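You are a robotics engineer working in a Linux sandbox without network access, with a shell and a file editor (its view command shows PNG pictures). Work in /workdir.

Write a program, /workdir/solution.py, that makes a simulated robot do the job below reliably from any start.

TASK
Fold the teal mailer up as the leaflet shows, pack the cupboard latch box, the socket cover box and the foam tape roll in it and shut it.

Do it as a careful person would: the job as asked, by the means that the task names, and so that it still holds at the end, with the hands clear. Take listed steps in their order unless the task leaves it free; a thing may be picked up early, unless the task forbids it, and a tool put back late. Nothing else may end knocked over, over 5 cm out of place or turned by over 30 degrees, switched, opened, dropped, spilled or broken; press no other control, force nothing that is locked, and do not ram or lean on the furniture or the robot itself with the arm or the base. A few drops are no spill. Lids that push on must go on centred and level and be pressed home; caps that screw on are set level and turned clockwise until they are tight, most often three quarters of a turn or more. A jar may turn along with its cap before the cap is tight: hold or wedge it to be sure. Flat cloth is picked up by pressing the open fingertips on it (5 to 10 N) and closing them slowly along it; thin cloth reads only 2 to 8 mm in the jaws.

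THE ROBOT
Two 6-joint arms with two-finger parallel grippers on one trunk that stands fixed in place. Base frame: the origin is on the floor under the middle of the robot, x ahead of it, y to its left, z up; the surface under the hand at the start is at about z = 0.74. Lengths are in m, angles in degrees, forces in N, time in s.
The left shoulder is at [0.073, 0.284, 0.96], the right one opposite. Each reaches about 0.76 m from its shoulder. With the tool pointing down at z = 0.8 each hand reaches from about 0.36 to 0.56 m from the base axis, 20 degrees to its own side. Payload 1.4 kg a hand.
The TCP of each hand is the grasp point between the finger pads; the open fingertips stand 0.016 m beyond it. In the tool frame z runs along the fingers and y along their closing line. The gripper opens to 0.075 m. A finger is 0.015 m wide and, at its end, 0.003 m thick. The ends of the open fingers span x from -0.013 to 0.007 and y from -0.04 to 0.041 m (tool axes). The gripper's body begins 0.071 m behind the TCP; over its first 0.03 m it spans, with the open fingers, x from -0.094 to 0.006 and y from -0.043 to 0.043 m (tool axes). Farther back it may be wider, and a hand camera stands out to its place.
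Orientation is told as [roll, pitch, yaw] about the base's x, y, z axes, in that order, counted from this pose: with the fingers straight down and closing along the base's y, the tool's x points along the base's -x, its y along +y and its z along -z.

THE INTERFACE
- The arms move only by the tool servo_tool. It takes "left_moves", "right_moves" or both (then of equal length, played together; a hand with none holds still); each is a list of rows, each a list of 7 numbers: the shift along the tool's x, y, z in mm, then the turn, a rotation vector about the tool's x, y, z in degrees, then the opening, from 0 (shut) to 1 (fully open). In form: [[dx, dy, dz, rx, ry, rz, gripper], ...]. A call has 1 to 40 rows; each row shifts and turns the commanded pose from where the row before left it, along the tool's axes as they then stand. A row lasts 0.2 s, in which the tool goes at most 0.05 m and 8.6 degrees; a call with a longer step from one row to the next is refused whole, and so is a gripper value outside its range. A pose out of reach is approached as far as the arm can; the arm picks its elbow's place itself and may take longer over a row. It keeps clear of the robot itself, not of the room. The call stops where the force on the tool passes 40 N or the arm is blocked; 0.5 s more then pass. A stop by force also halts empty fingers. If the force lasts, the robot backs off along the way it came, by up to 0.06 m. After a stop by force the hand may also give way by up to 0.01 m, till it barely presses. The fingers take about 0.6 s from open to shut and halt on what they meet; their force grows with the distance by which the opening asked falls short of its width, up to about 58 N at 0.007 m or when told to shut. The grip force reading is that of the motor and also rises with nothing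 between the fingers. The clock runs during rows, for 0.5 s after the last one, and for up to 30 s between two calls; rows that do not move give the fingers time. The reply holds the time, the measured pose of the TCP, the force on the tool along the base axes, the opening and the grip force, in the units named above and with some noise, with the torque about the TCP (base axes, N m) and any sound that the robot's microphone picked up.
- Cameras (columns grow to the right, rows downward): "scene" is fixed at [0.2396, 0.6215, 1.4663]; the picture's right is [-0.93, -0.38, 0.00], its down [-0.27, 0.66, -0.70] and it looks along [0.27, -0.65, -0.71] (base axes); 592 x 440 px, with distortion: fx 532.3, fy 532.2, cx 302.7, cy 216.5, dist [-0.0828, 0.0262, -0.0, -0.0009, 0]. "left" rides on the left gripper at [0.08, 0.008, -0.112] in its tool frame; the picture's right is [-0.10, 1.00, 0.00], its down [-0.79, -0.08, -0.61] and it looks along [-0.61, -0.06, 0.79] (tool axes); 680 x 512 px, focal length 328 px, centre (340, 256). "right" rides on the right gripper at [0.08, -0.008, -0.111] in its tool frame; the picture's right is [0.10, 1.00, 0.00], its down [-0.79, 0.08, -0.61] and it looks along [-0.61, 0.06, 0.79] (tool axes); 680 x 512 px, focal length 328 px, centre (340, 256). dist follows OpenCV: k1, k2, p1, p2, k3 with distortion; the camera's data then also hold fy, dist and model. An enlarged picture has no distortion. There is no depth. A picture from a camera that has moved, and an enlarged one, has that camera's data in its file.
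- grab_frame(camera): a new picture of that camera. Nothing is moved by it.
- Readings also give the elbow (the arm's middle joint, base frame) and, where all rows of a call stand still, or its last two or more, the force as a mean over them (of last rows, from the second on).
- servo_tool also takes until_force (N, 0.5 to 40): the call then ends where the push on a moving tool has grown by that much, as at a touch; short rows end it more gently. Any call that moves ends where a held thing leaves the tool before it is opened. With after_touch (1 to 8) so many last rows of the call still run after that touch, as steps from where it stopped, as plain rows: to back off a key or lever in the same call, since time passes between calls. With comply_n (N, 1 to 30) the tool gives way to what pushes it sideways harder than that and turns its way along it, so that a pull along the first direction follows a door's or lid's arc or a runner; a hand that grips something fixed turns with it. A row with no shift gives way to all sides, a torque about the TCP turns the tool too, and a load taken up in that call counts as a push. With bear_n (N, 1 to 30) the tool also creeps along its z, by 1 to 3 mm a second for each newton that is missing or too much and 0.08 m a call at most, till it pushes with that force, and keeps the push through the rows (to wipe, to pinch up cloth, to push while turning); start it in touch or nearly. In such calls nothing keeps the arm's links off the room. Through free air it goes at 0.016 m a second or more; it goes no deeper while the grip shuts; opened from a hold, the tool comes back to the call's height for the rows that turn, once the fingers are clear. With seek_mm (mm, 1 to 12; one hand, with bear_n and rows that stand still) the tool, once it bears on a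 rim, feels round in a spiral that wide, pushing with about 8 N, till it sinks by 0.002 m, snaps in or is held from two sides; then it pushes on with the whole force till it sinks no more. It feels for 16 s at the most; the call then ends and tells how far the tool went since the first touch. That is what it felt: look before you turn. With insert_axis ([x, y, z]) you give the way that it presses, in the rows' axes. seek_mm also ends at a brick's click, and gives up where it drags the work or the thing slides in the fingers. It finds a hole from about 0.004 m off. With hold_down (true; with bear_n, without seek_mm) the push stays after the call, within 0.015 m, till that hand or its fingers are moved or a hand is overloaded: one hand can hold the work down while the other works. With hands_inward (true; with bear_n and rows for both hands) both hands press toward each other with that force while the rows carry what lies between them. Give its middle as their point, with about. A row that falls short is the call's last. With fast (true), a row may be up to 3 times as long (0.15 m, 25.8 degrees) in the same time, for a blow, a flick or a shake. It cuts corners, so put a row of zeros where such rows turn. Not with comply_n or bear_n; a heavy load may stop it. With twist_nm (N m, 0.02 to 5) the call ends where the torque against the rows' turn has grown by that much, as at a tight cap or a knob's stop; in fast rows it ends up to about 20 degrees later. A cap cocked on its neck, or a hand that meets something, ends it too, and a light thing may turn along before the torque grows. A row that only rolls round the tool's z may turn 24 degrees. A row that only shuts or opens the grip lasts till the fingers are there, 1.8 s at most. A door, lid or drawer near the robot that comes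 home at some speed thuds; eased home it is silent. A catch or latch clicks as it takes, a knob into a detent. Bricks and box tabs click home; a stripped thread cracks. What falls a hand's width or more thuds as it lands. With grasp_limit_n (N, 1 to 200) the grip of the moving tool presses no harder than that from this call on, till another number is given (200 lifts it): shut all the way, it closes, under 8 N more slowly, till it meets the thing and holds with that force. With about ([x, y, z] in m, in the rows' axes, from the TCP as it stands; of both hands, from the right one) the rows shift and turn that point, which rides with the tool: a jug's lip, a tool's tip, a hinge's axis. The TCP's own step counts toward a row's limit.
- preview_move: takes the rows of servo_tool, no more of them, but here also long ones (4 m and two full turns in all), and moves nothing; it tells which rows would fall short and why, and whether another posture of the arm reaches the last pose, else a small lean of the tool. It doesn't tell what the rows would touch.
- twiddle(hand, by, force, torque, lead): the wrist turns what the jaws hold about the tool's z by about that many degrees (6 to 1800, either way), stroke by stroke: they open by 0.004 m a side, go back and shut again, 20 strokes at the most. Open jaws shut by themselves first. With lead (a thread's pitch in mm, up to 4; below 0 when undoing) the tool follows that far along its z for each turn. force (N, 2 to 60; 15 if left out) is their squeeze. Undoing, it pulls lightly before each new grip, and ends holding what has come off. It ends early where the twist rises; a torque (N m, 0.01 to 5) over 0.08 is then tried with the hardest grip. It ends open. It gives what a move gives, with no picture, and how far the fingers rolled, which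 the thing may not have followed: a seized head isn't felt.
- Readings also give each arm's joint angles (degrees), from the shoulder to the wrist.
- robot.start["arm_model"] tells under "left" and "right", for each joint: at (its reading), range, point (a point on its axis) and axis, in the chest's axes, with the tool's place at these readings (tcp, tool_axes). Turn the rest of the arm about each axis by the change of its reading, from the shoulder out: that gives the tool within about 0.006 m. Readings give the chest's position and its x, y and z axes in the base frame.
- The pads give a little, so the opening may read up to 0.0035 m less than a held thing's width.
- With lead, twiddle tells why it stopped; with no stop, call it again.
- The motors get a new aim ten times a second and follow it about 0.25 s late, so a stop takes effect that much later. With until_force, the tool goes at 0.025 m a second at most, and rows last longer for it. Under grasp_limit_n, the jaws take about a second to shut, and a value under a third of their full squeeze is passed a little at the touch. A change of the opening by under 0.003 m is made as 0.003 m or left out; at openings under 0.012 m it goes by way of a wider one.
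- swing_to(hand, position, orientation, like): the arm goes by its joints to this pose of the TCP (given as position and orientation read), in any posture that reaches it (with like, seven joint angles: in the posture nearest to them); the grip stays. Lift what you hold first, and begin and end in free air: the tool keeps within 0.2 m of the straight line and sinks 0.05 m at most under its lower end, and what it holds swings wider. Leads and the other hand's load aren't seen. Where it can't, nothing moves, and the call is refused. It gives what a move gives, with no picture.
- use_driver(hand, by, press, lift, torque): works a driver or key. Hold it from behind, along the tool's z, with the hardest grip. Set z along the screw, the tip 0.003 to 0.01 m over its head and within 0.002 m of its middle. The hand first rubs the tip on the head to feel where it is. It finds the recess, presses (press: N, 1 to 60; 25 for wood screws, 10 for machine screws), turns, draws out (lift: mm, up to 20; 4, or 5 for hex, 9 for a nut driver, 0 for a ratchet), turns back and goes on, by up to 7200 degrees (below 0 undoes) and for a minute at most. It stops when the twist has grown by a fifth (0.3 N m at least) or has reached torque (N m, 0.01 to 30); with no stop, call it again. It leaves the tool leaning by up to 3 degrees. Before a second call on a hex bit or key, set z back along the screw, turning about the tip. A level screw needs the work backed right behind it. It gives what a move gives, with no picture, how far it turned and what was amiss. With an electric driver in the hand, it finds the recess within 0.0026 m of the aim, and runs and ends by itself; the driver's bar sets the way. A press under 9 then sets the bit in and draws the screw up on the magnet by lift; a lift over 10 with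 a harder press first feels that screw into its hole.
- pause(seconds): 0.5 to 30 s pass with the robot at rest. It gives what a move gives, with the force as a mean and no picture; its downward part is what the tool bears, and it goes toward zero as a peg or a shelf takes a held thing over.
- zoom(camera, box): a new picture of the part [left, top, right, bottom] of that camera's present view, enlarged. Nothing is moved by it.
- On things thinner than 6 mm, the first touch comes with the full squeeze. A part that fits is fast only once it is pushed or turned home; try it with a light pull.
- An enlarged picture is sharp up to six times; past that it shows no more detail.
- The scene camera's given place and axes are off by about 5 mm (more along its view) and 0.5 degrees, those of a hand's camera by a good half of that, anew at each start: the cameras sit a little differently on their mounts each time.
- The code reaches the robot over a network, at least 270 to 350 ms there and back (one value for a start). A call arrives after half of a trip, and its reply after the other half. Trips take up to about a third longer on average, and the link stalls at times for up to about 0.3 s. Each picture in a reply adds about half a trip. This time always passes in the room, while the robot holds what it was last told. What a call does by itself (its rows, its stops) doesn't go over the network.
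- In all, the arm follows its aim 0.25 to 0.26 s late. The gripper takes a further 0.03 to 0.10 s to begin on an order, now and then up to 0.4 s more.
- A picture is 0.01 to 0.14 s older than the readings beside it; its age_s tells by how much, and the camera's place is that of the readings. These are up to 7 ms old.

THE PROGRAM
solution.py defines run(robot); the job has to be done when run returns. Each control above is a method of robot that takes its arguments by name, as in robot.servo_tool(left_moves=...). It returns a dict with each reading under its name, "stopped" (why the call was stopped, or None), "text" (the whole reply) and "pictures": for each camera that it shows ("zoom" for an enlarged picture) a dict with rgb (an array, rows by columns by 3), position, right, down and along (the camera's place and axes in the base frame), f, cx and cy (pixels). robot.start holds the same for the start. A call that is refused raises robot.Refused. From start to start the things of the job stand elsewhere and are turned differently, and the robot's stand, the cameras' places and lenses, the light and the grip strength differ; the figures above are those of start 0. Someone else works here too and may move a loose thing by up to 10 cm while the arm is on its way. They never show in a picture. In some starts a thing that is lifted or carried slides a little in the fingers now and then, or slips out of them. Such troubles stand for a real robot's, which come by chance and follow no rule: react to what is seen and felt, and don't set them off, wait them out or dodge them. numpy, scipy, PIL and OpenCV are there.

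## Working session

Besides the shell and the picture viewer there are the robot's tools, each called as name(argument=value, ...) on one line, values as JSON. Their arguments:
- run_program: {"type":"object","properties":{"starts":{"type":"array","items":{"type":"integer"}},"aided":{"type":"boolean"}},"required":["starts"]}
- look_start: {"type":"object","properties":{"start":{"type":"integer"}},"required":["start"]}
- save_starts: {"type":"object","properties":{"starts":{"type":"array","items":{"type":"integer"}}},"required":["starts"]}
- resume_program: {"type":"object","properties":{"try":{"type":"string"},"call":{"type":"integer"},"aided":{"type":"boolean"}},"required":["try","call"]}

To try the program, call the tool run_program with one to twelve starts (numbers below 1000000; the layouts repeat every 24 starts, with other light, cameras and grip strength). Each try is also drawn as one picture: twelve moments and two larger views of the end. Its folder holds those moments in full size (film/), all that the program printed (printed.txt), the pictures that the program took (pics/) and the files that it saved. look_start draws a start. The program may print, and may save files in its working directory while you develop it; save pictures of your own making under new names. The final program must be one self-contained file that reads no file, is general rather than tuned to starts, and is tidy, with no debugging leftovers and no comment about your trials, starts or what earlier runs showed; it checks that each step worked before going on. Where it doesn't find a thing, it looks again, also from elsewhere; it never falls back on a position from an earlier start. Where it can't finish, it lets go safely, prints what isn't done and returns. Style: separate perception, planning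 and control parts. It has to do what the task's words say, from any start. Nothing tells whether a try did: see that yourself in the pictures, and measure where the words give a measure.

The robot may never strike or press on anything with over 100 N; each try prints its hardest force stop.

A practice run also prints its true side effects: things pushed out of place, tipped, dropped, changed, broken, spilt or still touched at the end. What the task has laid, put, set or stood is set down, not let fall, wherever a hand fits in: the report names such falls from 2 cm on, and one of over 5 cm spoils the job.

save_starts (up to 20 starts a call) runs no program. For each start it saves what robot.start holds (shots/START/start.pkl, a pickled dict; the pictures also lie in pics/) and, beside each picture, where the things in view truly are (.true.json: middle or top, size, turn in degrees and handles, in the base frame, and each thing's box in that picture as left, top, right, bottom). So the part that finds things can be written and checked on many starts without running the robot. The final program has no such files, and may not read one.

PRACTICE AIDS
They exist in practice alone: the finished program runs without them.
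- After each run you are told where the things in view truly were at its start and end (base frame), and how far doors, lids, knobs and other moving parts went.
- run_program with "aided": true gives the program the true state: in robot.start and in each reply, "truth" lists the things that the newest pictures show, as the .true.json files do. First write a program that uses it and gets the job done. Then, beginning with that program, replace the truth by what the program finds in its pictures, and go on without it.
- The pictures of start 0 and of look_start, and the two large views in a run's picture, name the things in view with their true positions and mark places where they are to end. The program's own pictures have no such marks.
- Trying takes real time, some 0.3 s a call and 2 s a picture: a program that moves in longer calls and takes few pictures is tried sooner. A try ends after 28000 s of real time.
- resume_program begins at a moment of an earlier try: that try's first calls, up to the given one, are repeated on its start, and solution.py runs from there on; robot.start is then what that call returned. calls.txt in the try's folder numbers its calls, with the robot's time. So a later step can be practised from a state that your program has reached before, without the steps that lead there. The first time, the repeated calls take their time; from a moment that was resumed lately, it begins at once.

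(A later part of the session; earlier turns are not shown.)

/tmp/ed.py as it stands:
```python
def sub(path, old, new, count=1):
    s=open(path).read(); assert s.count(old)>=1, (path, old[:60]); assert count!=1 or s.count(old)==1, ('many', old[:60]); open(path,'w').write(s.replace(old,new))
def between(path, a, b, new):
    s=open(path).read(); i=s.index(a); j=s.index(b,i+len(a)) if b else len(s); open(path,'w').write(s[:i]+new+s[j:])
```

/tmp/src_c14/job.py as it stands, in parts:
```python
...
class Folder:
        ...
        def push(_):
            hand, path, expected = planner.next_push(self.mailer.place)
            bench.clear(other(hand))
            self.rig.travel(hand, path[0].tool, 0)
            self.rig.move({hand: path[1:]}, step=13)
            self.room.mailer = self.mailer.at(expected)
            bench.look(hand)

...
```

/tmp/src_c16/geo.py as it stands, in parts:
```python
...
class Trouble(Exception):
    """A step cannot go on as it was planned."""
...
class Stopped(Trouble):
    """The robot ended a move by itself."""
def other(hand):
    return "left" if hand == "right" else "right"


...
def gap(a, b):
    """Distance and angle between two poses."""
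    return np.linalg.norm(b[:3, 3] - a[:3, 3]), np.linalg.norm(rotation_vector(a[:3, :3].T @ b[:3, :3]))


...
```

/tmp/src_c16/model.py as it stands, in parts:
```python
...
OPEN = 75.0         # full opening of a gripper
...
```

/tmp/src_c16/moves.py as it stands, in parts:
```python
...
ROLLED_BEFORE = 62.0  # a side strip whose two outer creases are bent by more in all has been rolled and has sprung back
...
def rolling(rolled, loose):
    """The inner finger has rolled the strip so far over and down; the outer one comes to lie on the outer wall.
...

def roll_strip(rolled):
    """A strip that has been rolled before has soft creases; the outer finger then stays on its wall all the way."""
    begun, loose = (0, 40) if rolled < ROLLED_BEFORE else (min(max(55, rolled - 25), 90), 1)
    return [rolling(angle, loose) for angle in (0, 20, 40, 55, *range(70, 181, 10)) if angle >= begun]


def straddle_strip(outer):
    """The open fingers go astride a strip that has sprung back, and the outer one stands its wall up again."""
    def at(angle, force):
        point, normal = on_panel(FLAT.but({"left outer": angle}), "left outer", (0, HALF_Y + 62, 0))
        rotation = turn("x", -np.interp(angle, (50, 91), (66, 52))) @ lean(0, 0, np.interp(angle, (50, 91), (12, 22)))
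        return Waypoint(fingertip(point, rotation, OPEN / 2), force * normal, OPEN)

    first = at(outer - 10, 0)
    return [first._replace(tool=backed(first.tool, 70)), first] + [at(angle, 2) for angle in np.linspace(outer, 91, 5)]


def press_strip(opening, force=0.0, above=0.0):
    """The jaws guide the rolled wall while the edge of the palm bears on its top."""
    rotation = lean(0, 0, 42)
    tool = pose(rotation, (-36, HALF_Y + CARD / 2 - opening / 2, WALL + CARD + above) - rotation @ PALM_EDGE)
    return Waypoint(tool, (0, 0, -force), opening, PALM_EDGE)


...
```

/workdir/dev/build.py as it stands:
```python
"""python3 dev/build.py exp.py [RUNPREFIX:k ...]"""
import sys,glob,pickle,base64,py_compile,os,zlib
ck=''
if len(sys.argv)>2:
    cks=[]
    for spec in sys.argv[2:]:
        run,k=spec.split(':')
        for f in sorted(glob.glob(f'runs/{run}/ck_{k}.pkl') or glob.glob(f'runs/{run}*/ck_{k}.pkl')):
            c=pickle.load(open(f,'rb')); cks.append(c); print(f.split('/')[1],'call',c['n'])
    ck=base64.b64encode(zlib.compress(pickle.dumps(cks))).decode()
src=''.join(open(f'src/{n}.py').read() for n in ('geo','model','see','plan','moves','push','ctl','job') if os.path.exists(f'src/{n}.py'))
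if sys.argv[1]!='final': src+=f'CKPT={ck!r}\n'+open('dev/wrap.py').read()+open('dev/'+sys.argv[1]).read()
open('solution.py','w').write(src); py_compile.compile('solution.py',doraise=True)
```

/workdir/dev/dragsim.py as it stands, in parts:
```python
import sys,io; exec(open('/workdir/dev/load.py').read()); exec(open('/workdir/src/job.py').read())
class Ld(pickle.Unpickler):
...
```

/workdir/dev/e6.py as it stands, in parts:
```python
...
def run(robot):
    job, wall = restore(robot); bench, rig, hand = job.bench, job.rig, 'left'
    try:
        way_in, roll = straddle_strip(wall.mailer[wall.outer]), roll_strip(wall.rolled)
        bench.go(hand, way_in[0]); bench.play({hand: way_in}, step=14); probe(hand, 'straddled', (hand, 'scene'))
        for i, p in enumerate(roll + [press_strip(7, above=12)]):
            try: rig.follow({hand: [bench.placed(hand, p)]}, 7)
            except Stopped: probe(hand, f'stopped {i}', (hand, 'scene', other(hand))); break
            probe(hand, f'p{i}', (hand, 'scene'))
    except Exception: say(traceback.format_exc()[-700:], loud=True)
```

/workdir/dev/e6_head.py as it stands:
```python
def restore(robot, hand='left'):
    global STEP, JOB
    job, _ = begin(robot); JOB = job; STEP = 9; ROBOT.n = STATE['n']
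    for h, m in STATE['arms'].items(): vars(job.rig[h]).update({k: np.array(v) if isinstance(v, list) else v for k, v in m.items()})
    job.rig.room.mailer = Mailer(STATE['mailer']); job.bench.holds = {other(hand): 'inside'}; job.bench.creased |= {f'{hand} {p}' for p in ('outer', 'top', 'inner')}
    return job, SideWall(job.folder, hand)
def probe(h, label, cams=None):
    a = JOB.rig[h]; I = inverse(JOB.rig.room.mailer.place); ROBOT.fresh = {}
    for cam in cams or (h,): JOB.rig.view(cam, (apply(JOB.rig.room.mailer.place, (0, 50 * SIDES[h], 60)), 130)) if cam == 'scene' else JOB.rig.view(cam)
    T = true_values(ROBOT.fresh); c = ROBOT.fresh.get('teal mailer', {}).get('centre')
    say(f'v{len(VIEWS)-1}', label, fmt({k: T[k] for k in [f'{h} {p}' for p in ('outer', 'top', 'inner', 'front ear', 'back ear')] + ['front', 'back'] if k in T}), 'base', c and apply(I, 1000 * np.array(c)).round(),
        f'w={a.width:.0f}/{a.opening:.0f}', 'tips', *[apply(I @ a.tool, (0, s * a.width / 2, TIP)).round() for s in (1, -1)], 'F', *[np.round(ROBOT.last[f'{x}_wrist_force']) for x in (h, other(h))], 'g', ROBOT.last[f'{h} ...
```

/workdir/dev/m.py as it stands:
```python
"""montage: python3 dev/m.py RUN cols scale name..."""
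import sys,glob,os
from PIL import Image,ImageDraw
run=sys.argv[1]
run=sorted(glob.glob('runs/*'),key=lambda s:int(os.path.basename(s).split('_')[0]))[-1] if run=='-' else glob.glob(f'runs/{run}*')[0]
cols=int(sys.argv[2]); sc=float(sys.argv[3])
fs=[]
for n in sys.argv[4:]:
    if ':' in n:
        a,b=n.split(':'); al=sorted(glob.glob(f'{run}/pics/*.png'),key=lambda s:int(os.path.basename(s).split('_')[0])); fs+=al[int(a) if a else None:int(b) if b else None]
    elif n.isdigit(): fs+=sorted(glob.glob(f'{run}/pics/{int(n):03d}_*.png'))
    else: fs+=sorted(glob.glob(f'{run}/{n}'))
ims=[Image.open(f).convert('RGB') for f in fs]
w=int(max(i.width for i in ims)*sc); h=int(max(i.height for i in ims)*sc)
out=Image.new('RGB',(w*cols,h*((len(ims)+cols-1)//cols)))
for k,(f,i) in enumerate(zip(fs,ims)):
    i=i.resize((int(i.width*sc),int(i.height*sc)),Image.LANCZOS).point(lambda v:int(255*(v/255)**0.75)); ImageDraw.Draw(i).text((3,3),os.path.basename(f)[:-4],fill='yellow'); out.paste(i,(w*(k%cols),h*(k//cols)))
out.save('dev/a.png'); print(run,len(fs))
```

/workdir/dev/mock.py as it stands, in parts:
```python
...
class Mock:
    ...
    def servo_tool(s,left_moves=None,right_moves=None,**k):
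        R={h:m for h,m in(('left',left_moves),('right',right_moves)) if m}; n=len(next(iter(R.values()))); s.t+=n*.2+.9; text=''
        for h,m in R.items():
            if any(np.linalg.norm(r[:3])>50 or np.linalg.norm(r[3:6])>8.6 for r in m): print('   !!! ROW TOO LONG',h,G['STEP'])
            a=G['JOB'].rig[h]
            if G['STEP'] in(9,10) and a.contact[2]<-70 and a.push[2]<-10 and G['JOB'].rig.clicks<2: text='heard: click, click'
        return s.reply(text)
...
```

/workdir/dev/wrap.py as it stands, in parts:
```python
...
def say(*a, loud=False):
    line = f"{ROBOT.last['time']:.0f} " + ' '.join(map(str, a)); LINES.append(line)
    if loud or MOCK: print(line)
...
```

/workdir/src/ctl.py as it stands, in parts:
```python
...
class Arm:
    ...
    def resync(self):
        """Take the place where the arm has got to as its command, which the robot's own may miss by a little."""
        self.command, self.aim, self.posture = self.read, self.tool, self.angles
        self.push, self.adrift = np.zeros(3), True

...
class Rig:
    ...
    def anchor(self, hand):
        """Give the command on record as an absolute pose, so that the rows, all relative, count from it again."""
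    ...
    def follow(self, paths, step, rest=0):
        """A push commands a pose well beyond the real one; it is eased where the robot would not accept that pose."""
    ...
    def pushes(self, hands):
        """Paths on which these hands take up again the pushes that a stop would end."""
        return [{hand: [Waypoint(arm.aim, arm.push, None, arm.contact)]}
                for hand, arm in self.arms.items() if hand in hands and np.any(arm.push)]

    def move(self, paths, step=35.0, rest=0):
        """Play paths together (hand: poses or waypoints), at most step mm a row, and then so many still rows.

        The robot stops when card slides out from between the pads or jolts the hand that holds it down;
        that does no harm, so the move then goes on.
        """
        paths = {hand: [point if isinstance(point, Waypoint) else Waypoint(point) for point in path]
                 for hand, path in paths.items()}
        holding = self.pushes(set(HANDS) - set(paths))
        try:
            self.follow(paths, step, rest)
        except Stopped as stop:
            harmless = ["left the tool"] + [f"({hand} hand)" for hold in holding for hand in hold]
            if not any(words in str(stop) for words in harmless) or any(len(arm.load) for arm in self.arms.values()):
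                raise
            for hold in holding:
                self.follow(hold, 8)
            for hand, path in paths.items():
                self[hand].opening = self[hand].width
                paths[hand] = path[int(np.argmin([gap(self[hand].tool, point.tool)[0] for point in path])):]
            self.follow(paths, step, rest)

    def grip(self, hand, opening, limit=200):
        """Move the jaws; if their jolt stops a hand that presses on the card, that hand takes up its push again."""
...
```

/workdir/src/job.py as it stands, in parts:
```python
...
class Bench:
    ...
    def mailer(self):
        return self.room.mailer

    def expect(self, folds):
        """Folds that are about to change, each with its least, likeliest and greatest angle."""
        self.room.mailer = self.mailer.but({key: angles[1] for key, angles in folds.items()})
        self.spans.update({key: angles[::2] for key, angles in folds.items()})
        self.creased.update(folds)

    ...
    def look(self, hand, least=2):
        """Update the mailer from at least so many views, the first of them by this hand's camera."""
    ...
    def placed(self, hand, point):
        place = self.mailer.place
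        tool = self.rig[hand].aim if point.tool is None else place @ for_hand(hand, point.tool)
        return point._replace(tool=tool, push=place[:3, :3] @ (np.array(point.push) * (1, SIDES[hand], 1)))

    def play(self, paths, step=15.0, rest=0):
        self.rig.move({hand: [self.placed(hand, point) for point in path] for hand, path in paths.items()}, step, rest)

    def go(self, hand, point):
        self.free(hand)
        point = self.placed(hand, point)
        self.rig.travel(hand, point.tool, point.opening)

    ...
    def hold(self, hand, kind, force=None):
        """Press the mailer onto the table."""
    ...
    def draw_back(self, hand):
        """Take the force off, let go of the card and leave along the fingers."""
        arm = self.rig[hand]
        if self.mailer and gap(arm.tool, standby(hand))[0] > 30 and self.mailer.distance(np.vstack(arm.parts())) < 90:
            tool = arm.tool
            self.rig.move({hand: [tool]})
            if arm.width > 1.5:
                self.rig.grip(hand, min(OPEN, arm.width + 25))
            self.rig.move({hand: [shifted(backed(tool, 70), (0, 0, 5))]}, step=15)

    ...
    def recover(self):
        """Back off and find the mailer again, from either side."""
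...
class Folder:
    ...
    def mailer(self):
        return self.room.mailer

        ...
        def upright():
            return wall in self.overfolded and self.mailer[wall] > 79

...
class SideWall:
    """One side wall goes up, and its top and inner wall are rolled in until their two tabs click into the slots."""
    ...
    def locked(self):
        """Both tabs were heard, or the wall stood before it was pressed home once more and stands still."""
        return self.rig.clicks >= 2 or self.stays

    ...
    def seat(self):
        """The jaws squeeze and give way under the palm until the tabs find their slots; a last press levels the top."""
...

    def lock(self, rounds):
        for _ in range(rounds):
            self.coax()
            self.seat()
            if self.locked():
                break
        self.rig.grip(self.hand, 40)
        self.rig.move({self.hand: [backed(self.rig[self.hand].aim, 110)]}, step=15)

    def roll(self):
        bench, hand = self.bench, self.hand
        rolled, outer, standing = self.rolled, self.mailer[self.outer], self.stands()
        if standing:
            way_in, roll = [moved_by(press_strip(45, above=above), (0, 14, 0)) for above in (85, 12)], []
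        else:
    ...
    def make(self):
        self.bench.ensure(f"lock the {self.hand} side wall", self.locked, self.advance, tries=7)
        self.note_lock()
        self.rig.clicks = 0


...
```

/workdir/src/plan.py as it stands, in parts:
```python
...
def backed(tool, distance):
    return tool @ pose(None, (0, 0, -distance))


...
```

View /workdir/dev/a.png

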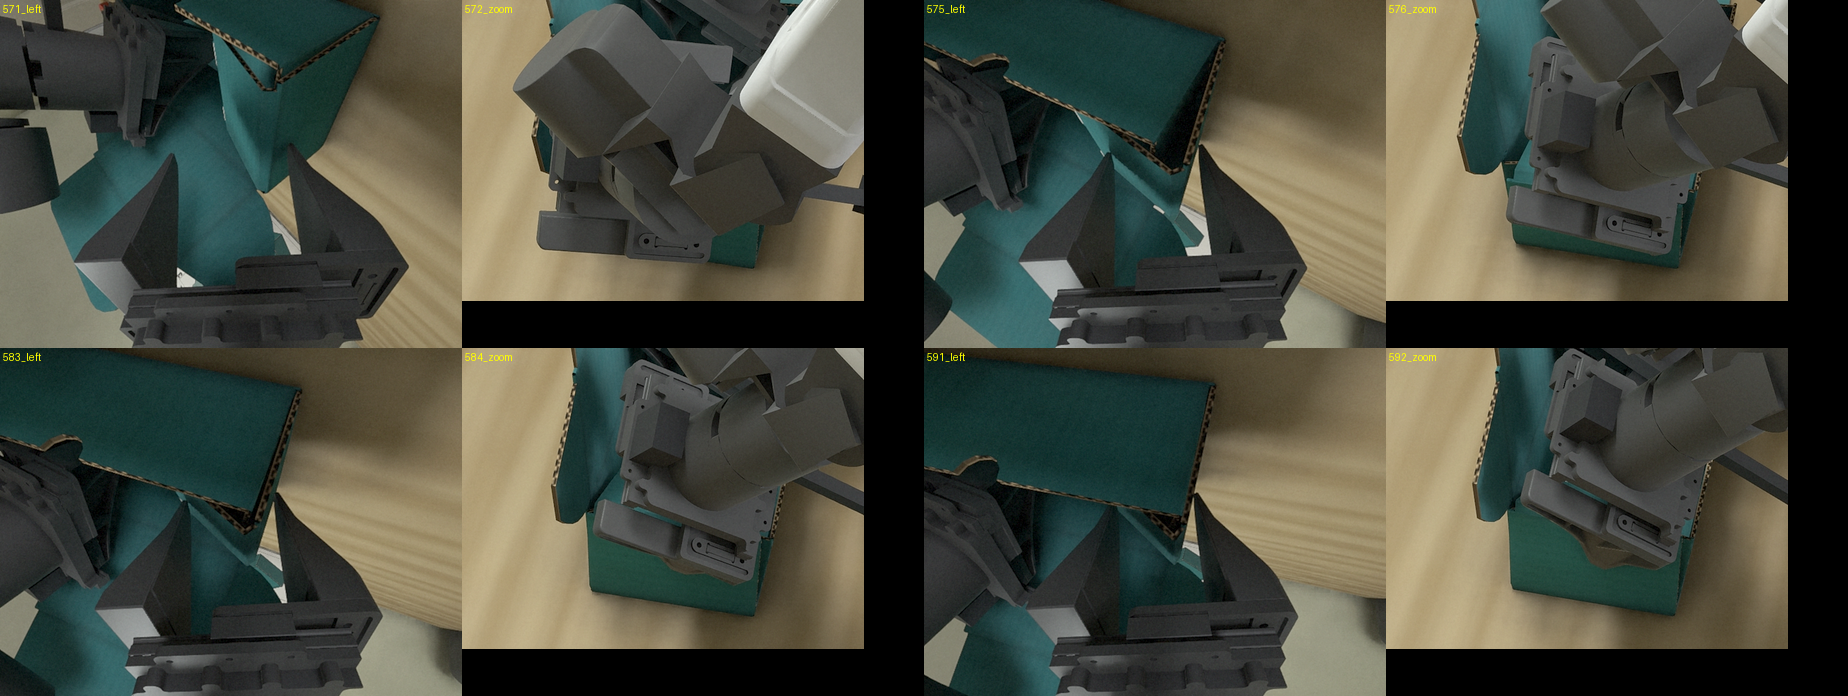

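```bash
cd /workdir; python3 - <<'EOF'
exec(open('/tmp/ed.py').read())
between('src/moves.py','def roll_strip(rolled):','def straddle_strip','''def roll_strip(rolled):
    """A strip that has been rolled before has soft creases, and the outer finger has to keep its wall upright.

    If that wall leaned outward, the inner one would come to lie on the ears and drag them in under itself.
    """
    angles = (0, 20, 40, 55, *range(70, 181, 10))
    if rolled < ROLLED_BEFORE:
        return [rolling(angle, 40) for angle in angles]
    points = {angle: rolling(angle, 0) for angle in angles if angle >= np.clip(rolled - 25, 55, 90)}
    return [point._replace(push=(0, np.interp(angle, (140, 170), (-3.5, 0)), point.push[2] * (angle > rolled)))
            for angle, point in points.items()]


''')
sub('src/job.py','''            tool = arm.tool
            self.rig.move({hand: [tool]})
''','''            tool, arm.opening = arm.tool, arm.width
            self.rig.move({hand: [tool]})
''')
sub('src/job.py','''        bench.go(hand, way_in[0])
        bench.expect({self.outer: (30, 88, 100), self.top''','''        bench.go(hand, way_in[0])
        self.rig.grip(hand, way_in[0].opening, 25)
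        bench.expect({self.outer: (30, 88, 100), self.top''')
EOF
cat > dev/e6_body.py <<'EOF'
def old_roll(rolled): return [rolling(a, 1) for a in (55, *range(70, 181, 10)) if a >= min(max(55, rolled - 25), 90)]
def let_go(wall):
    wall.rig.grip(wall.hand, 40); wall.rig.move({wall.hand: [backed(wall.rig[wall.hand].aim, 110)]}, step=15)
    wall.bench.expect({wall.outer: (30, 88, 100), wall.top: (10, 85, 110), wall.inner: (20, 95, 110)}); wall.bench.look(wall.hand); probe(wall.hand, f'free est {wall.mailer[wall.outer]:.0f} {wall.rolled:.0f}')
def retry(wall, cuts):
    bench, rig, hand = wall.bench, wall.rig, wall.hand
    bench.hold(other(hand), 'inside', 20)
    way_in, roll = straddle_strip(wall.mailer[wall.outer]), roll_strip(wall.rolled) + [press_strip(7, above=12)]
    bench.go(hand, way_in[0]); rig.grip(hand, OPEN, 25); bench.play({hand: way_in}, step=14)
    for a, b in zip([0] + cuts, cuts + [99]):
        try: rig.follow({hand: [bench.placed(hand, p) for p in roll[a:b]]}, 7, 4 * (b == 99))
        except Stopped: probe(hand, f'stopped {a}', (hand, 'scene')); raise
        probe(hand, f'p{b}')
def run(robot):
    job, wall = restore(robot); bench, rig, hand = job.bench, job.rig, 'left'
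    try:
        retry(wall, []); let_go(wall)
        retry(wall, [1, 2, 3, 4, 5, 7]); let_go(wall)
    except Exception: say(traceback.format_exc()[-300:], loud=True)
EOF
cat dev/state.py dev/e6_head.py dev/e6_body.py > dev/e6.py; python3 dev/build.py e6.py 069_start15:9
```

```text
069_start15 call 450
```

resume_program(try="069_start15", call=510, aided=true)

```text
start 15: the program ran to its end; ended at 931 s after 46 calls; force stops 0; side effects: kit mailer is still touched; picture: runs/079_start15/film.png
truly, at the start (base frame, m): teal mailer middle [0.385, 0.077, 0.741], turned -90.0 degrees; cupboard latch box middle [0.397, 0.43, 0.749], turned -92.0 degrees; teal mailer inside top [0.389, 0.077, 0.743], turned -90.0 degrees; socket cover box middle [0.492, -0.209, 0.748], turned 85.0 degrees; foam tape roll middle [0.298, -0.207, 0.748], turned 57.0 degrees; teal mailer right wall top middle [0.386, -0.093, 0.741], turned to 0.0 degrees (shut 90.0, open 0.0); teal mailer right inner wall middle [0.386, -0.132, 0.741], turned to 0.0 degrees (shut 90.0, open 0.0); teal mailer right front ear middle [0.297, -0.037, 0.741], turned to -0.0 degrees (shut 90.0, open 0.0); teal mailer right outer wall middle [0.386, -0.053, 0.741], turned to -0.0 degrees (shut 90.0, open 0.0); teal mailer left front ear middle [0.296, 0.191, 0.741], turned to -0.0 degrees (shut 90.0, open 0.0); teal mailer front wall middle [0.295, 0.077, 0.741], turned to -0.0 degrees (shut 90.0, open 0.0); teal mailer left outer wall middle [0.385, 0.207, 0.741], turned to -0.0 degrees (shut 90.0, open 0.0); teal mailer left wall top middle [0.385, 0.247, 0.741], turned to 0.0 degrees (shut 90.0, open 0.0); teal mailer right back ear middle [0.475, -0.037, 0.741], turned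 to 0.0 degrees (shut 90.0, open 0.0); teal mailer left inner wall middle [0.385, 0.286, 0.741], turned to 0.0 degrees (shut 90.0, open 0.0); teal mailer left back ear middle [0.474, 0.191, 0.741], turned to 0.0 degrees (shut 90.0, open 0.0)
truly, at the end (base frame, m): teal mailer middle [0.41, 0.0, 0.741], turned -91.0 degrees; cupboard latch box middle [0.386, 0.489, 0.749], turned -179.0 degrees; socket cover box middle [0.39, -0.443, 0.748], turned 1.0 degrees; foam tape roll middle [0.508, -0.442, 0.748], turned 55.0 degrees; teal mailer right front ear middle [0.374, -0.086, 0.779], turned to 98.1 degrees (shut 90.0, open 0.0); teal mailer right back ear middle [0.444, -0.089, 0.78], turned to 94.5 degrees (shut 90.0, open 0.0); teal mailer front wall middle [0.351, 0.001, 0.777], turned to 82.7 degrees (shut 90.0, open 0.0); teal mailer back wall middle [0.469, -0.001, 0.778], turned to 82.0 degrees (shut 90.0, open 0.0); teal mailer left inner wall middle [0.411, 0.102, 0.816], turned to 64.5 degrees (shut 90.0, open 0.0); teal mailer left front ear middle [0.377, 0.091, 0.779], turned to 88.8 degrees (shut 90.0, open 0.0); teal mailer right outer wall middle [0.408, -0.13, 0.742], turned to 0.1 degrees (shut 90.0, open 0.0); teal mailer left wall top middle [0.412, 0.137, 0.803], turned to 47.8 degrees (shut 90.0, open 0.0); teal mailer left outer wall middle [0.412, 0.116, 0.771], turned to 52.5 degrees (shut 90.0, open 0.0); teal mailer left back ear middle [0.446, 0.09, 0.78], turned to 87.2 degrees (shut 90.0, open 0.0); teal mailer left lid wing middle [0.484, 0.108, 0.865], turned to -0.0 degrees (shut 90.0, open 0.0); teal mailer right wall top middle [0.408, -0.17, 0.742], turned to -0.1 degrees (shut 90.0, open 0.0)
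truly, parts that move: teal mailer right wall top turns from 90 (shut) to 0 (open) degrees: 0 at the start, -0.1 to 0 on the way, -0.1 at the end; teal mailer right inner wall turns from 90 (shut) to 0 (open) degrees: 0 at the start, 0 to 0 on the way, 0 at the end; teal mailer right front ear turns from 90 (shut) to 0 (open) degrees: -0 at the start, -0 to 98.1 on the way, 98.1 at the end; teal mailer right outer wall turns from 90 (shut) to 0 (open) degrees: -0 at the start, -0 to 0.1 on the way, 0.1 at the end; teal mailer left front ear turns from 90 (shut) to 0 (open) degrees: -0 at the start, -0 to 107.4 on the way, 88.8 at the end; teal mailer front wall turns from 90 (shut) to 0 (open) degrees: -0 at the start, -0 to 84.3 on the way, 82.7 at the end; teal mailer left outer wall turns from 90 (shut) to 0 (open) degrees: -0 at the start, -0 to 92 on the way, 52.5 at the end; teal mailer left wall top turns from 90 (shut) to 0 (open) degrees: 0 at the start, 0 to 69.2 on the way, 47.8 at the end
888 v0 p99 LO=90 LT=69 LI=111 LFE=90 LBE=90 front=83 back=83 base [ 1. -1.  1.] w=9/7 tips [24. 96. 24.] [24. 88. 23.] F [-3.  0. -0.] [-1. -1. 22.] g 30.9
893 v3 free est 52 111 LO=52 LT=48 LI=63 LFE=89 LBE=87 front=83 back=83 base [ 1. -1.  1.] w=40/40 tips [-46. 110. 108.] [-46.  70. 108.] F [ 2. -2. -3.] [-2. -1. 20.] g 0.0
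908 v4 p1 LO=92 LT=48 LI=63 LFE=107 LBE=105 front=83 back=82 base [ 1. -1.  1.] w=57/57 tips [ 4. 92. 55.] [ 4. 44. 85.] F [ 5.  3. -0.] [ 0. -1. 21.] g 1.0
910 v5 p2 LO=92 LT=48 LI=63 LFE=106 LBE=104 front=83 back=82 base [ 1. -1.  1.] w=60/60 tips [ 5. 93. 52.] [ 4. 40. 80.] F [-1.  5.  4.] [-2. -1. 22.] g 1.1
913 v6 p3 LO=92 LT=47 LI=63 LFE=106 LBE=104 front=83 back=82 base [ 1. -1.  1.] w=58/57 tips [ 7. 93. 47.] [ 7. 39. 70.] F [-3.  5.  2.] [-1. -1. 22.] g 1.6
916 v7 p4 LO=92 LT=53 LI=68 LFE=104 LBE=103 front=83 back=82 base [ 1. -1.  1.] w=52/54 tips [ 8. 93. 40.] [ 8. 43. 56.] F [0. 3. 3.] [-1. -1. 22.] g 1.1
918 v8 p5 LO=92 LT=58 LI=74 LFE=104 LBE=102 front=83 back=82 base [ 1. -1.  1.] w=50/50 tips [10. 93. 33.] [10. 45. 46.] F [-5.  7.  2.] [-2. -2. 22.] g 1.8
920 v9 p7 LO=91 LT=66 LI=85 LFE=96 LBE=96 front=83 back=82 base [ 1. -1.  1.] w=37/37 tips [16. 94. 25.] [16. 57. 30.] F [3. 0. 0.] [-1. -1. 22.] g 0.9
924 v10 p99 LO=90 LT=69 LI=111 LFE=90 LBE=90 front=83 back=82 base [ 1. -1.  1.] w=9/7 tips [25. 96. 24.] [25. 87. 24.] F [-0. -1.  1.] [-1. -2. 22.] g 16.0
929 v13 free est 53 112 LO=52 LT=48 LI=64 LFE=89 LBE=87 front=83 back=82 base [ 0. -0.  1.] w=40/40 tips [-45. 110. 109.] [-45.  70. 109.] F [ 2. -1. -1.] [ 0. -1. 21.] g 0.1
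```

```bash
cd /workdir; python3 - <<'EOF'
exec(open('/tmp/ed.py').read())
sub('src/moves.py','(-3.5, 0)','(-3, 0)')
sub('src/ctl.py','''    def move(self, paths, step=35.0, rest=0):
''','''    def take_up(self, pushes):
        for paths in pushes:
            self.follow(paths, 8)

    def move(self, paths, step=35.0, rest=0):
''')
sub('src/ctl.py','''            for hold in holding:
                self.follow(hold, 8)
            for hand, path''','''            self.take_up(holding)
            for hand, path''')
sub('src/ctl.py','''            for hold in holding:
                self.follow(hold, 8)
            self.send''','''            self.take_up(holding)
            self.send''')
between('src/job.py','    def lock(self, rounds):','        self.rig.grip(self.hand, 40)','''    def lock(self, rounds):
        """The strip would spring back if it were let go, so after a stop the work goes on while the jaws are on it."""
        arm, holding = self.rig[self.hand], self.rig.pushes([other(self.hand)])
        for _ in range(rounds):
            try:
                self.coax()
                self.seat()
                if self.locked():
                    break
            except Stopped:
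                if gap(arm.tool, self.bench.placed(self.hand, press_strip(arm.width)).tool)[0] > 36:
                    raise
                self.rig.take_up(holding)
''')
EOF
cat >> dev/e6_head.py <<'EOF'
EOF
cat > dev/e6_body.py <<'EOF'
def old_roll(rolled): return [rolling(a, 1) for a in (55, *range(70, 181, 10)) if a >= min(max(55, rolled - 25), 90)]
_coax = SideWall.coax; ONCE = []
def coax(self):
    probe(self.hand, 'rolled')
    if not ONCE:
        ONCE.append(1); self.rig.grip(self.hand, 6, 8); self.bench.play({self.hand: [press_strip(6, above=32)]}, step=4, rest=3)
        for a in self.rig.arms.values(): a.resync()
        r = ROBOT.servo_tool(left_moves=[[0] * 6 + [0.1]])
        for h, a in self.rig.arms.items(): self.rig.anchor(h)
        raise Stopped('fake')
    _coax(self)
SideWall.coax = coax
def run(robot):
    job, wall = restore(robot); bench, rig, hand = job.bench, job.rig, 'left'
    try:
        try:
            way_in, roll = straddle_strip(wall.mailer[wall.outer]), old_roll(wall.rolled)
            bench.go(hand, way_in[0]); bench.play({hand: way_in}, step=14); bench.expect({wall.outer: (30, 88, 100), wall.top: (10, 85, 110), wall.inner: (20, 95, 110)})
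            bench.play({hand: roll + [press_strip(7, above=12)]}, step=7, rest=4); probe(hand, 'old ok')
        except Trouble: probe(hand, 'jam'); bench.recover()
        probe(hand, f'free est {wall.mailer[wall.outer]:.0f} {wall.rolled:.0f}')
        wall.make(); probe(hand, 'made')
    except Exception: say(traceback.format_exc()[-300:], loud=True)
EOF
cat dev/state.py dev/e6_head.py dev/e6_body.py > dev/e6.py; python3 dev/build.py e6.py 069_start15:9
```

```text
069_start15 call 450
```

resume_program(try="069_start15", call=510, aided=true)

```text
start 15: the program ran to its end; ended at 1092 s after 140 calls; force stops 1, the hardest at 40 N; side effects: kit mailer is still touched; kit mailer left back ear is still touched; kit mailer left inner is still touched; picture: runs/080_start15/film.png
truly, at the start (base frame, m): teal mailer middle [0.385, 0.077, 0.741], turned -90.0 degrees; cupboard latch box middle [0.397, 0.43, 0.749], turned -92.0 degrees; teal mailer inside top [0.389, 0.077, 0.743], turned -90.0 degrees; socket cover box middle [0.492, -0.209, 0.748], turned 85.0 degrees; foam tape roll middle [0.298, -0.207, 0.748], turned 57.0 degrees; teal mailer right wall top middle [0.386, -0.093, 0.741], turned to 0.0 degrees (shut 90.0, open 0.0); teal mailer right inner wall middle [0.386, -0.132, 0.741], turned to 0.0 degrees (shut 90.0, open 0.0); teal mailer right front ear middle [0.297, -0.037, 0.741], turned to -0.0 degrees (shut 90.0, open 0.0); teal mailer right outer wall middle [0.386, -0.053, 0.741], turned to -0.0 degrees (shut 90.0, open 0.0); teal mailer left front ear middle [0.296, 0.191, 0.741], turned to -0.0 degrees (shut 90.0, open 0.0); teal mailer front wall middle [0.295, 0.077, 0.741], turned to -0.0 degrees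 (shut 90.0, open 0.0); teal mailer left outer wall middle [0.385, 0.207, 0.741], turned to -0.0 degrees (shut 90.0, open 0.0); teal mailer left wall top middle [0.385, 0.247, 0.741], turned to 0.0 degrees (shut 90.0, open 0.0); teal mailer right back ear middle [0.475, -0.037, 0.741], turned to 0.0 degrees (shut 90.0, open 0.0); teal mailer left inner wall middle [0.385, 0.286, 0.741], turned to 0.0 degrees (shut 90.0, open 0.0); teal mailer left back ear middle [0.474, 0.191, 0.741], turned to 0.0 degrees (shut 90.0, open 0.0)
truly, at the end (base frame, m): teal mailer middle [0.414, -0.005, 0.742], turned -85.0 degrees; cupboard latch box middle [0.386, 0.489, 0.749], turned -179.0 degrees; teal mailer inside top [0.418, -0.005, 0.743], turned -85.0 degrees; socket cover box middle [0.39, -0.443, 0.748], turned 1.0 degrees; foam tape roll middle [0.508, -0.442, 0.748], turned 55.0 degrees; teal mailer left back ear middle [0.454, 0.089, 0.784], turned to 88.2 degrees (shut 90.0, open 0.0); teal mailer front wall middle [0.357, -0.01, 0.778], turned to 84.5 degrees (shut 90.0, open 0.0); teal mailer right front ear middle [0.388, -0.094, 0.779], turned to 98.0 degrees (shut 90.0, open 0.0); teal mailer left inner wall middle [0.404, 0.116, 0.804], turned to 91.2 degrees (shut 90.0, open 0.0); teal mailer left lid wing middle [0.514, 0.113, 0.853], turned to -0.0 degrees (shut 90.0, open 0.0); teal mailer right back ear middle [0.469, -0.089, 0.784], turned to 94.1 degrees (shut 90.0, open 0.0); teal mailer back wall middle [0.484, 0.001, 0.775], turned to 63.8 degrees (shut 90.0, open 0.0); teal mailer left outer wall middle [0.403, 0.118, 0.763], turned to 35.5 degrees (shut 90.0, open 0.0); teal mailer left wall top middle [0.401, 0.148, 0.787], turned to 31.4 degrees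 (shut 90.0, open 0.0); teal mailer left front ear middle [0.373, 0.079, 0.779], turned to 96.6 degrees (shut 90.0, open 0.0); teal mailer right outer wall middle [0.425, -0.135, 0.742], turned to 0.2 degrees (shut 90.0, open 0.0)
truly, parts that move: teal mailer right wall top turns from 90 (shut) to 0 (open) degrees: 0 at the start, -0.4 to 0 on the way, -0.1 at the end; teal mailer right inner wall turns from 90 (shut) to 0 (open) degrees: 0 at the start, -0.3 to 0 on the way, -0.2 at the end; teal mailer right front ear turns from 90 (shut) to 0 (open) degrees: -0 at the start, -0 to 98.1 on the way, 98 at the end; teal mailer right outer wall turns from 90 (shut) to 0 (open) degrees: -0 at the start, -0 to 0.4 on the way, 0.2 at the end; teal mailer left front ear turns from 90 (shut) to 0 (open) degrees: -0 at the start, -0 to 112.1 on the way, 96.6 at the end; teal mailer front wall turns from 90 (shut) to 0 (open) degrees: -0 at the start, -0 to 87.3 on the way, 84.5 at the end; teal mailer left outer wall turns from 90 (shut) to 0 (open) degrees: -0 at the start, -0 to 91.1 on the way, 35.5 at the end; teal mailer left wall top turns from 90 (shut) to 0 (open) degrees: 0 at the start, -4.6 to 47.9 on the way, 31.4 at the end
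886 TROUBLE 516 stopped in row 17 (right hand): the force on the tool passed its limit at 40 N
894 v0 old ok LO=91 LT=-4 LI=125 LFE=111 LBE=112 front=87 back=88 base [ 23. -28.   1.] w=42/7 tips [28. 73. 53.] [26. 32. 59.] F [-14.   4.  18.] [ 3. -0. 16.] g 43.3
894 v1 free est 88 180 LO=91 LT=-5 LI=127 LFE=109 LBE=110 front=87 back=88 base [ 23. -28.   1.] w=42/7 tips [28. 73. 53.] [26. 32. 59.] F [-14.   4.  18.] [ 3. -0. 16.] g 43.3
905 v2 rolled LO=56 LT=31 LI=86 LFE=92 LBE=98 front=85 back=84 base [ 23. -28.   1.] w=17/7 tips [69. 81. 75.] [70. 64. 77.] F [-2.  5.  8.] [ 3. -0. 19.] g 0.1
914 TROUBLE 537 fake
980 v11 rolled LO=49 LT=32 LI=87 LFE=88 LBE=119 front=84 back=76 base [-0.  2.  1.] w=20/7 tips [62. 92. 70.] [63. 72. 71.] F [-4.  2.  8.] [-0. -1. 21.] g 6.2
1002 TROUBLE 595 stopped in row 1 (left hand): the arm was blocked (hand on something outside)
1010 TROUBLE 599 stopped in row 11 (left hand): the arm was blocked (hand on something outside)
1015 TROUBLE 603 a move fell short
1085 v19 rolled LO=43 LT=31 LI=90 LFE=96 LBE=103 front=85 back=64 base [2. 0. 1.] w=8/7 tips [66. 86. 67.] [67. 78. 67.] F [4. 2. 6.] [ 2. -0. 21.] g 0.1
1092 TROUBLE 650 stopped in row 10 (right hand): the arm was blocked (hand on something outside)
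1092 ^^
  File "solution.py", line 1638, in send
    raise Stopped(reply["stopped"])
          ~~~~~~~^^^^^^^^^^^^^^^^^^
  File "solution.py", line 2786, in tinit
    if NT[0] > 6 or ROBOT.last['time'] > 1650: raise Enough()
                                               ^^^^^^^^^^^^^^
<run_path>.Enough
```

```bash
cd /workdir; python3 - <<'EOF'
exec(open('/tmp/ed.py').read())
sub('dev/e6_body.py',"probe(hand, 'old ok')\n","probe(hand, 'old ok'); raise Trouble('jam')\n")
sub('dev/e6_body.py',"    except Exception: say(traceback.format_exc()[-300:], loud=True)\n","    except Exception: say(traceback.format_exc()[-100:], loud=True)\n    open('log.txt', 'w').write('\\n'.join(LINES) + '\\n'); pickle.dump(dict(calls=CALLS, views=VIEWS, looks=LOOKS, truth=ROBOT.truth), open('log.pkl', 'wb'))\n")
EOF
cat dev/state.py dev/e6_head.py dev/e6_body.py > dev/e6.py; python3 dev/build.py e6.py 069_start15:9
```

```text
069_start15 call 450
```

resume_program(try="069_start15", call=510, aided=true)

```text
start 15: the program ran to its end; ended at 1006 s after 91 calls; force stops 2, the hardest at 40 N; side effects: kit mailer is still touched; picture: runs/081_start15/film.png
truly, at the start (base frame, m): teal mailer middle [0.385, 0.077, 0.741], turned -90.0 degrees; cupboard latch box middle [0.397, 0.43, 0.749], turned -92.0 degrees; teal mailer inside top [0.389, 0.077, 0.743], turned -90.0 degrees; socket cover box middle [0.492, -0.209, 0.748], turned 85.0 degrees; foam tape roll middle [0.298, -0.207, 0.748], turned 57.0 degrees; teal mailer right wall top middle [0.386, -0.093, 0.741], turned to 0.0 degrees (shut 90.0, open 0.0); teal mailer right inner wall middle [0.386, -0.132, 0.741], turned to 0.0 degrees (shut 90.0, open 0.0); teal mailer right front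 ear middle [0.297, -0.037, 0.741], turned to -0.0 degrees (shut 90.0, open 0.0); teal mailer right outer wall middle [0.386, -0.053, 0.741], turned to -0.0 degrees (shut 90.0, open 0.0); teal mailer left front ear middle [0.296, 0.191, 0.741], turned to -0.0 degrees (shut 90.0, open 0.0); teal mailer front wall middle [0.295, 0.077, 0.741], turned to -0.0 degrees (shut 90.0, open 0.0); teal mailer left outer wall middle [0.385, 0.207, 0.741], turned to -0.0 degrees (shut 90.0, open 0.0); teal mailer left wall top middle [0.385, 0.247, 0.741], turned to 0.0 degrees (shut 90.0, open 0.0); teal mailer right back ear middle [0.475, -0.037, 0.741], turned to 0.0 degrees (shut 90.0, open 0.0); teal mailer left inner wall middle [0.385, 0.286, 0.741], turned to 0.0 degrees (shut 90.0, open 0.0); teal mailer left back ear middle [0.474, 0.191, 0.741], turned to 0.0 degrees (shut 90.0, open 0.0)
truly, at the end (base frame, m): teal mailer middle [0.403, 0.003, 0.741], turned -88.0 degrees; cupboard latch box middle [0.386, 0.489, 0.749], turned -179.0 degrees; teal mailer inside top [0.407, 0.003, 0.743], turned -88.0 degrees; socket cover box middle [0.39, -0.443, 0.748], turned 1.0 degrees; foam tape roll middle [0.508, -0.442, 0.748], turned 55.0 degrees; teal mailer right front ear middle [0.374, -0.085, 0.777], turned to 97.7 degrees (shut 90.0, open 0.0); teal mailer right back ear middle [0.436, -0.085, 0.777], turned to 94.1 degrees (shut 90.0, open 0.0); teal mailer left wall top middle [0.4, 0.093, 0.815], turned to 89.6 degrees (shut 90.0, open 0.0); teal mailer back wall middle [0.458, 0.004, 0.778], turned to 88.0 degrees (shut 90.0, open 0.0); teal mailer front wall middle [0.347, 0.001, 0.778], turned to 88.0 degrees (shut 90.0, open 0.0); teal mailer left front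 ear middle [0.369, 0.092, 0.777], turned to 89.5 degrees (shut 90.0, open 0.0); teal mailer left inner wall middle [0.4, 0.089, 0.779], turned to 89.9 degrees (shut 90.0, open 0.0); teal mailer left outer wall middle [0.4, 0.096, 0.778], turned to 89.6 degrees (shut 90.0, open 0.0); teal mailer right outer wall middle [0.406, -0.127, 0.742], turned to 0.6 degrees (shut 90.0, open 0.0); teal mailer left lid wing middle [0.459, 0.113, 0.866], turned to -0.0 degrees (shut 90.0, open 0.0); teal mailer lid middle [0.462, 0.004, 0.867], turned to -0.9 degrees (shut 90.0, open 0.0)
truly, parts that move: teal mailer right wall top turns from 90 (shut) to 0 (open) degrees: 0 at the start, -0.1 to 0 on the way, -0.1 at the end; teal mailer right inner wall turns from 90 (shut) to 0 (open) degrees: 0 at the start, -0.2 to 0 on the way, -0.2 at the end; teal mailer right front ear turns from 90 (shut) to 0 (open) degrees: -0 at the start, -0 to 98.1 on the way, 97.7 at the end; teal mailer right outer wall turns from 90 (shut) to 0 (open) degrees: -0 at the start, -0 to 1.6 on the way, 0.6 at the end; teal mailer left front ear turns from 90 (shut) to 0 (open) degrees: -0 at the start, -0 to 103 on the way, 89.5 at the end; teal mailer front wall turns from 90 (shut) to 0 (open) degrees: -0 at the start, -0 to 88 on the way, 88 at the end; teal mailer left outer wall turns from 90 (shut) to 0 (open) degrees: -0 at the start, -0 to 91.6 on the way, 89.6 at the end; teal mailer left wall top turns from 90 (shut) to 0 (open) degrees: 0 at the start, 0 to 90.6 on the way, 89.6 at the end
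885 TROUBLE 516 stopped in row 14 (right hand): the force on the tool passed its limit at 40 N
892 TROUBLE 520 stopped in row 11 (left hand): the force on the tool passed its limit at 40 N
892 v0 jam LO=89 LT=19 LI=99 LFE=99 LBE=120 front=84 back=90 base [ 11. -24.   2.] w=40/7 tips [10. 74. 56.] [ 8. 36. 68.] F [-0.  0.  2.] [ 1.  1. -0.] g 11.1
910 v4 free est 50 96 LO=51 LT=36 LI=62 LFE=92 base [3. 1. 1.] w=64/64 tips [-62. 371. 173.] [-63. 307. 172.] F [ 2. -0.  0.] [ 3. -0.  1.] g 0.1
966 v10 rolled LO=90 LT=65 LI=114 LFE=90 LBE=90 front=83 back=79 base [0. 0. 1.] w=9/7 tips [22. 97. 23.] [22. 89. 23.] F [-2.  2.  0.] [-1. -1. 22.] g 24.5
974 TROUBLE 575 fake
976 v11 rolled LO=90 LT=61 LI=118 LFE=90 LBE=90 front=83 back=80 base [-3.  1.  2.] w=9/6 tips [15. 98. 23.] [16. 90. 23.] F [ 2. -1. -4.] [-0. -2. 23.] g 23.7
1004 v14 made LO=90 LT=90 LI=90 LFE=90 LBE=90 front=88 back=88 base [0. 1. 1.] w=40/40 tips [-41. 109.  95.] [-42.  69.  95.] F [ 3. -2. -2.] [-1. -1. 22.] g 0.1
```

```bash
cd /workdir; cut -c1-200 runs/081_start15/log.txt
```

```text
885   ~ 516 stopped in row 14 (right hand): the force on the tool passed its limit at 40 N (the readings are from after the stop); the commanded pose is now the measured one
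885 TROUBLE 516 stopped in row 14 (right hand): the force on the tool passed its limit at 40 N
892   ~ 520 stopped in row 11 (left hand): the force on the tool passed its limit at 40 N (the readings are from after the stop); the commanded pose is now the measured one
892 TROUBLE 520 stopped in row 11 (left hand): the force on the tool passed its limit at 40 N
892 v0 jam LO=89 LT=19 LI=99 LFE=99 LBE=120 front=84 back=90 base [ 11. -24.   2.] w=40/7 tips [10. 74. 56.] [ 8. 36. 68.] F [-0.  0.  2.] [ 1.  1. -0.] g 11.1
898   lag 526 l at [-34.  73. 119.] short by [ 1. -2.  9.]
903   anchor 529 l True [2.5 2. ] -> [1.7 0.4] False
905   lag 531 r at [-47. -51. 104.] short by [8. 5. 7.]
910   anchor 534 r True [4.  3.7] -> [1.1 0.5] False
910 look#0 n537 l3 1.0s [410. -28.   1.] LO=51 LT=36 LI=62 ERR LT=12 LI=-13 LFE=7
910 v4 free est 50 96 LO=51 LT=36 LI=62 LFE=92 base [3. 1. 1.] w=64/64 tips [-62. 371. 173.] [-63. 307. 172.] F [ 2. -0.  0.] [ 3. -0.  1.] g 0.1
918 look#1 n542 l2 0.1s [412. -29.   1.]  ERR LI=-14 LFE=7 LT=12
926   grip left 2.9
933 look#2 n552 l2 0.1s [403.  -0.  -0.]  ERR LFE=7 LI=-14 LT=12
943 look#3 n557 r1 0.1s [405.   1.  -0.]  ERR LI=-14
966 v10 rolled LO=90 LT=65 LI=114 LFE=90 LBE=90 front=83 back=79 base [0. 0. 1.] w=9/7 tips [22. 97. 23.] [22. 89. 23.] F [-2.  2.  0.] [-1. -1. 22.] g 24.5
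970   lag 572 l at [27. 92. 47.] short by [10. -2. 19.]
973   anchor 574 l True [0. 0.] -> [5.5 0.7] False
974   anchor 575 r True [0.9 0.1] -> [8.3 1.5] False
974 TROUBLE 575 fake
976 v11 rolled LO=90 LT=61 LI=118 LFE=90 LBE=90 front=83 back=80 base [-3.  1.  2.] w=9/6 tips [15. 98. 23.] [16. 90. 23.] F [ 2. -1. -4.] [-0. -2. 23.] g 23.7
982   lag 581 l at [27. 93. 15.] short by [17. -3.  2.]
986   lag 584 l at [27. 89. 15.] short by [16. -6.  3.]
989   lag 587 l at [27. 93. 15.] short by [17. -3.  4.]
993   ~ 590 heard: click, click
993   lag 590 l at [27. 89. 15.] short by [16. -6.  4.]
997   lag 593 l at [27. 89. 15.] short by [15. -5.  5.]
1000   lag 595 l at [27. 89. 15.] short by [ 9. -5. -3.]
1004 look#4 n600 l2 0.1s [403.   2.   2.] 
1004 v14 made LO=90 LT=90 LI=90 LFE=90 LBE=90 front=88 back=88 base [0. 1. 1.] w=40/40 tips [-41. 109.  95.] [-42.  69.  95.] F [ 3. -2. -2.] [-1. -1. 22.] g 0.1
```

```bash
cd /workdir; ls runs/080_start15/pics | grep png | tr '\n' ' '; cat runs/080_start15/calls.txt | sed -n '535,600p' | grep -v preview | tr '\n' ';'; python3 dev/m.py 080 4 0.68 3:11
```

```text
566_zoom.png 577_left.png 578_left.png 587_left.png 606_left.png 607_zoom.png 608_right.png 611_left.png 612_zoom.png 621_left.png 622_zoom.png 627_right.png 640_left.png 670_left.png 671_zoom.png 672_right.png 675_left.png 684_left.png 685_zoom.png 690_right.png 707_left.png 535 911.2 s servo_tool;536 912.4 s swing_to;537 913.5 s swing_to;539 915.1 s servo_tool;540 916.4 s servo_tool;542 918.8 s servo_tool;544 922.6 s servo_tool;546 925.4 s servo_tool;548 928.4 s servo_tool;549 928.8 s grab_frame;550 929.4 s zoom;551 929.9 s grab_frame;553 937.0 s servo_tool;554 937.4 s grab_frame;555 938.5 s zoom;557 941.7 s servo_tool;558 945.8 s servo_tool;560 949.5 s servo_tool;561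 950.8 s servo_tool;563 952.8 s servo_tool;564 953.2 s grab_frame;565 953.8 s zoom;567 959.5 s servo_tool;569 962.6 s servo_tool;570 963.0 s grab_frame;572 965.8 s servo_tool;574 969.7 s servo_tool;576 973.3 s servo_tool;577 974.5 s servo_tool;579 977.2 s servo_tool;581 979.6 s servo_tool;582 980.1 s grab_frame;583 981.5 s servo_tool;585 983.2 s servo_tool;586 986.4 s servo_tool;588 989.7 s servo_tool;589 990.9 s servo_tool;591 995.3 s servo_tool;592 996.9 s servo_tool;594 1000.7 s servo_tool;595 1002.5 s servo_tool;597 1005.9 s servo_tool;599 1009.9 s servo_tool;runs/080_start15 8
```

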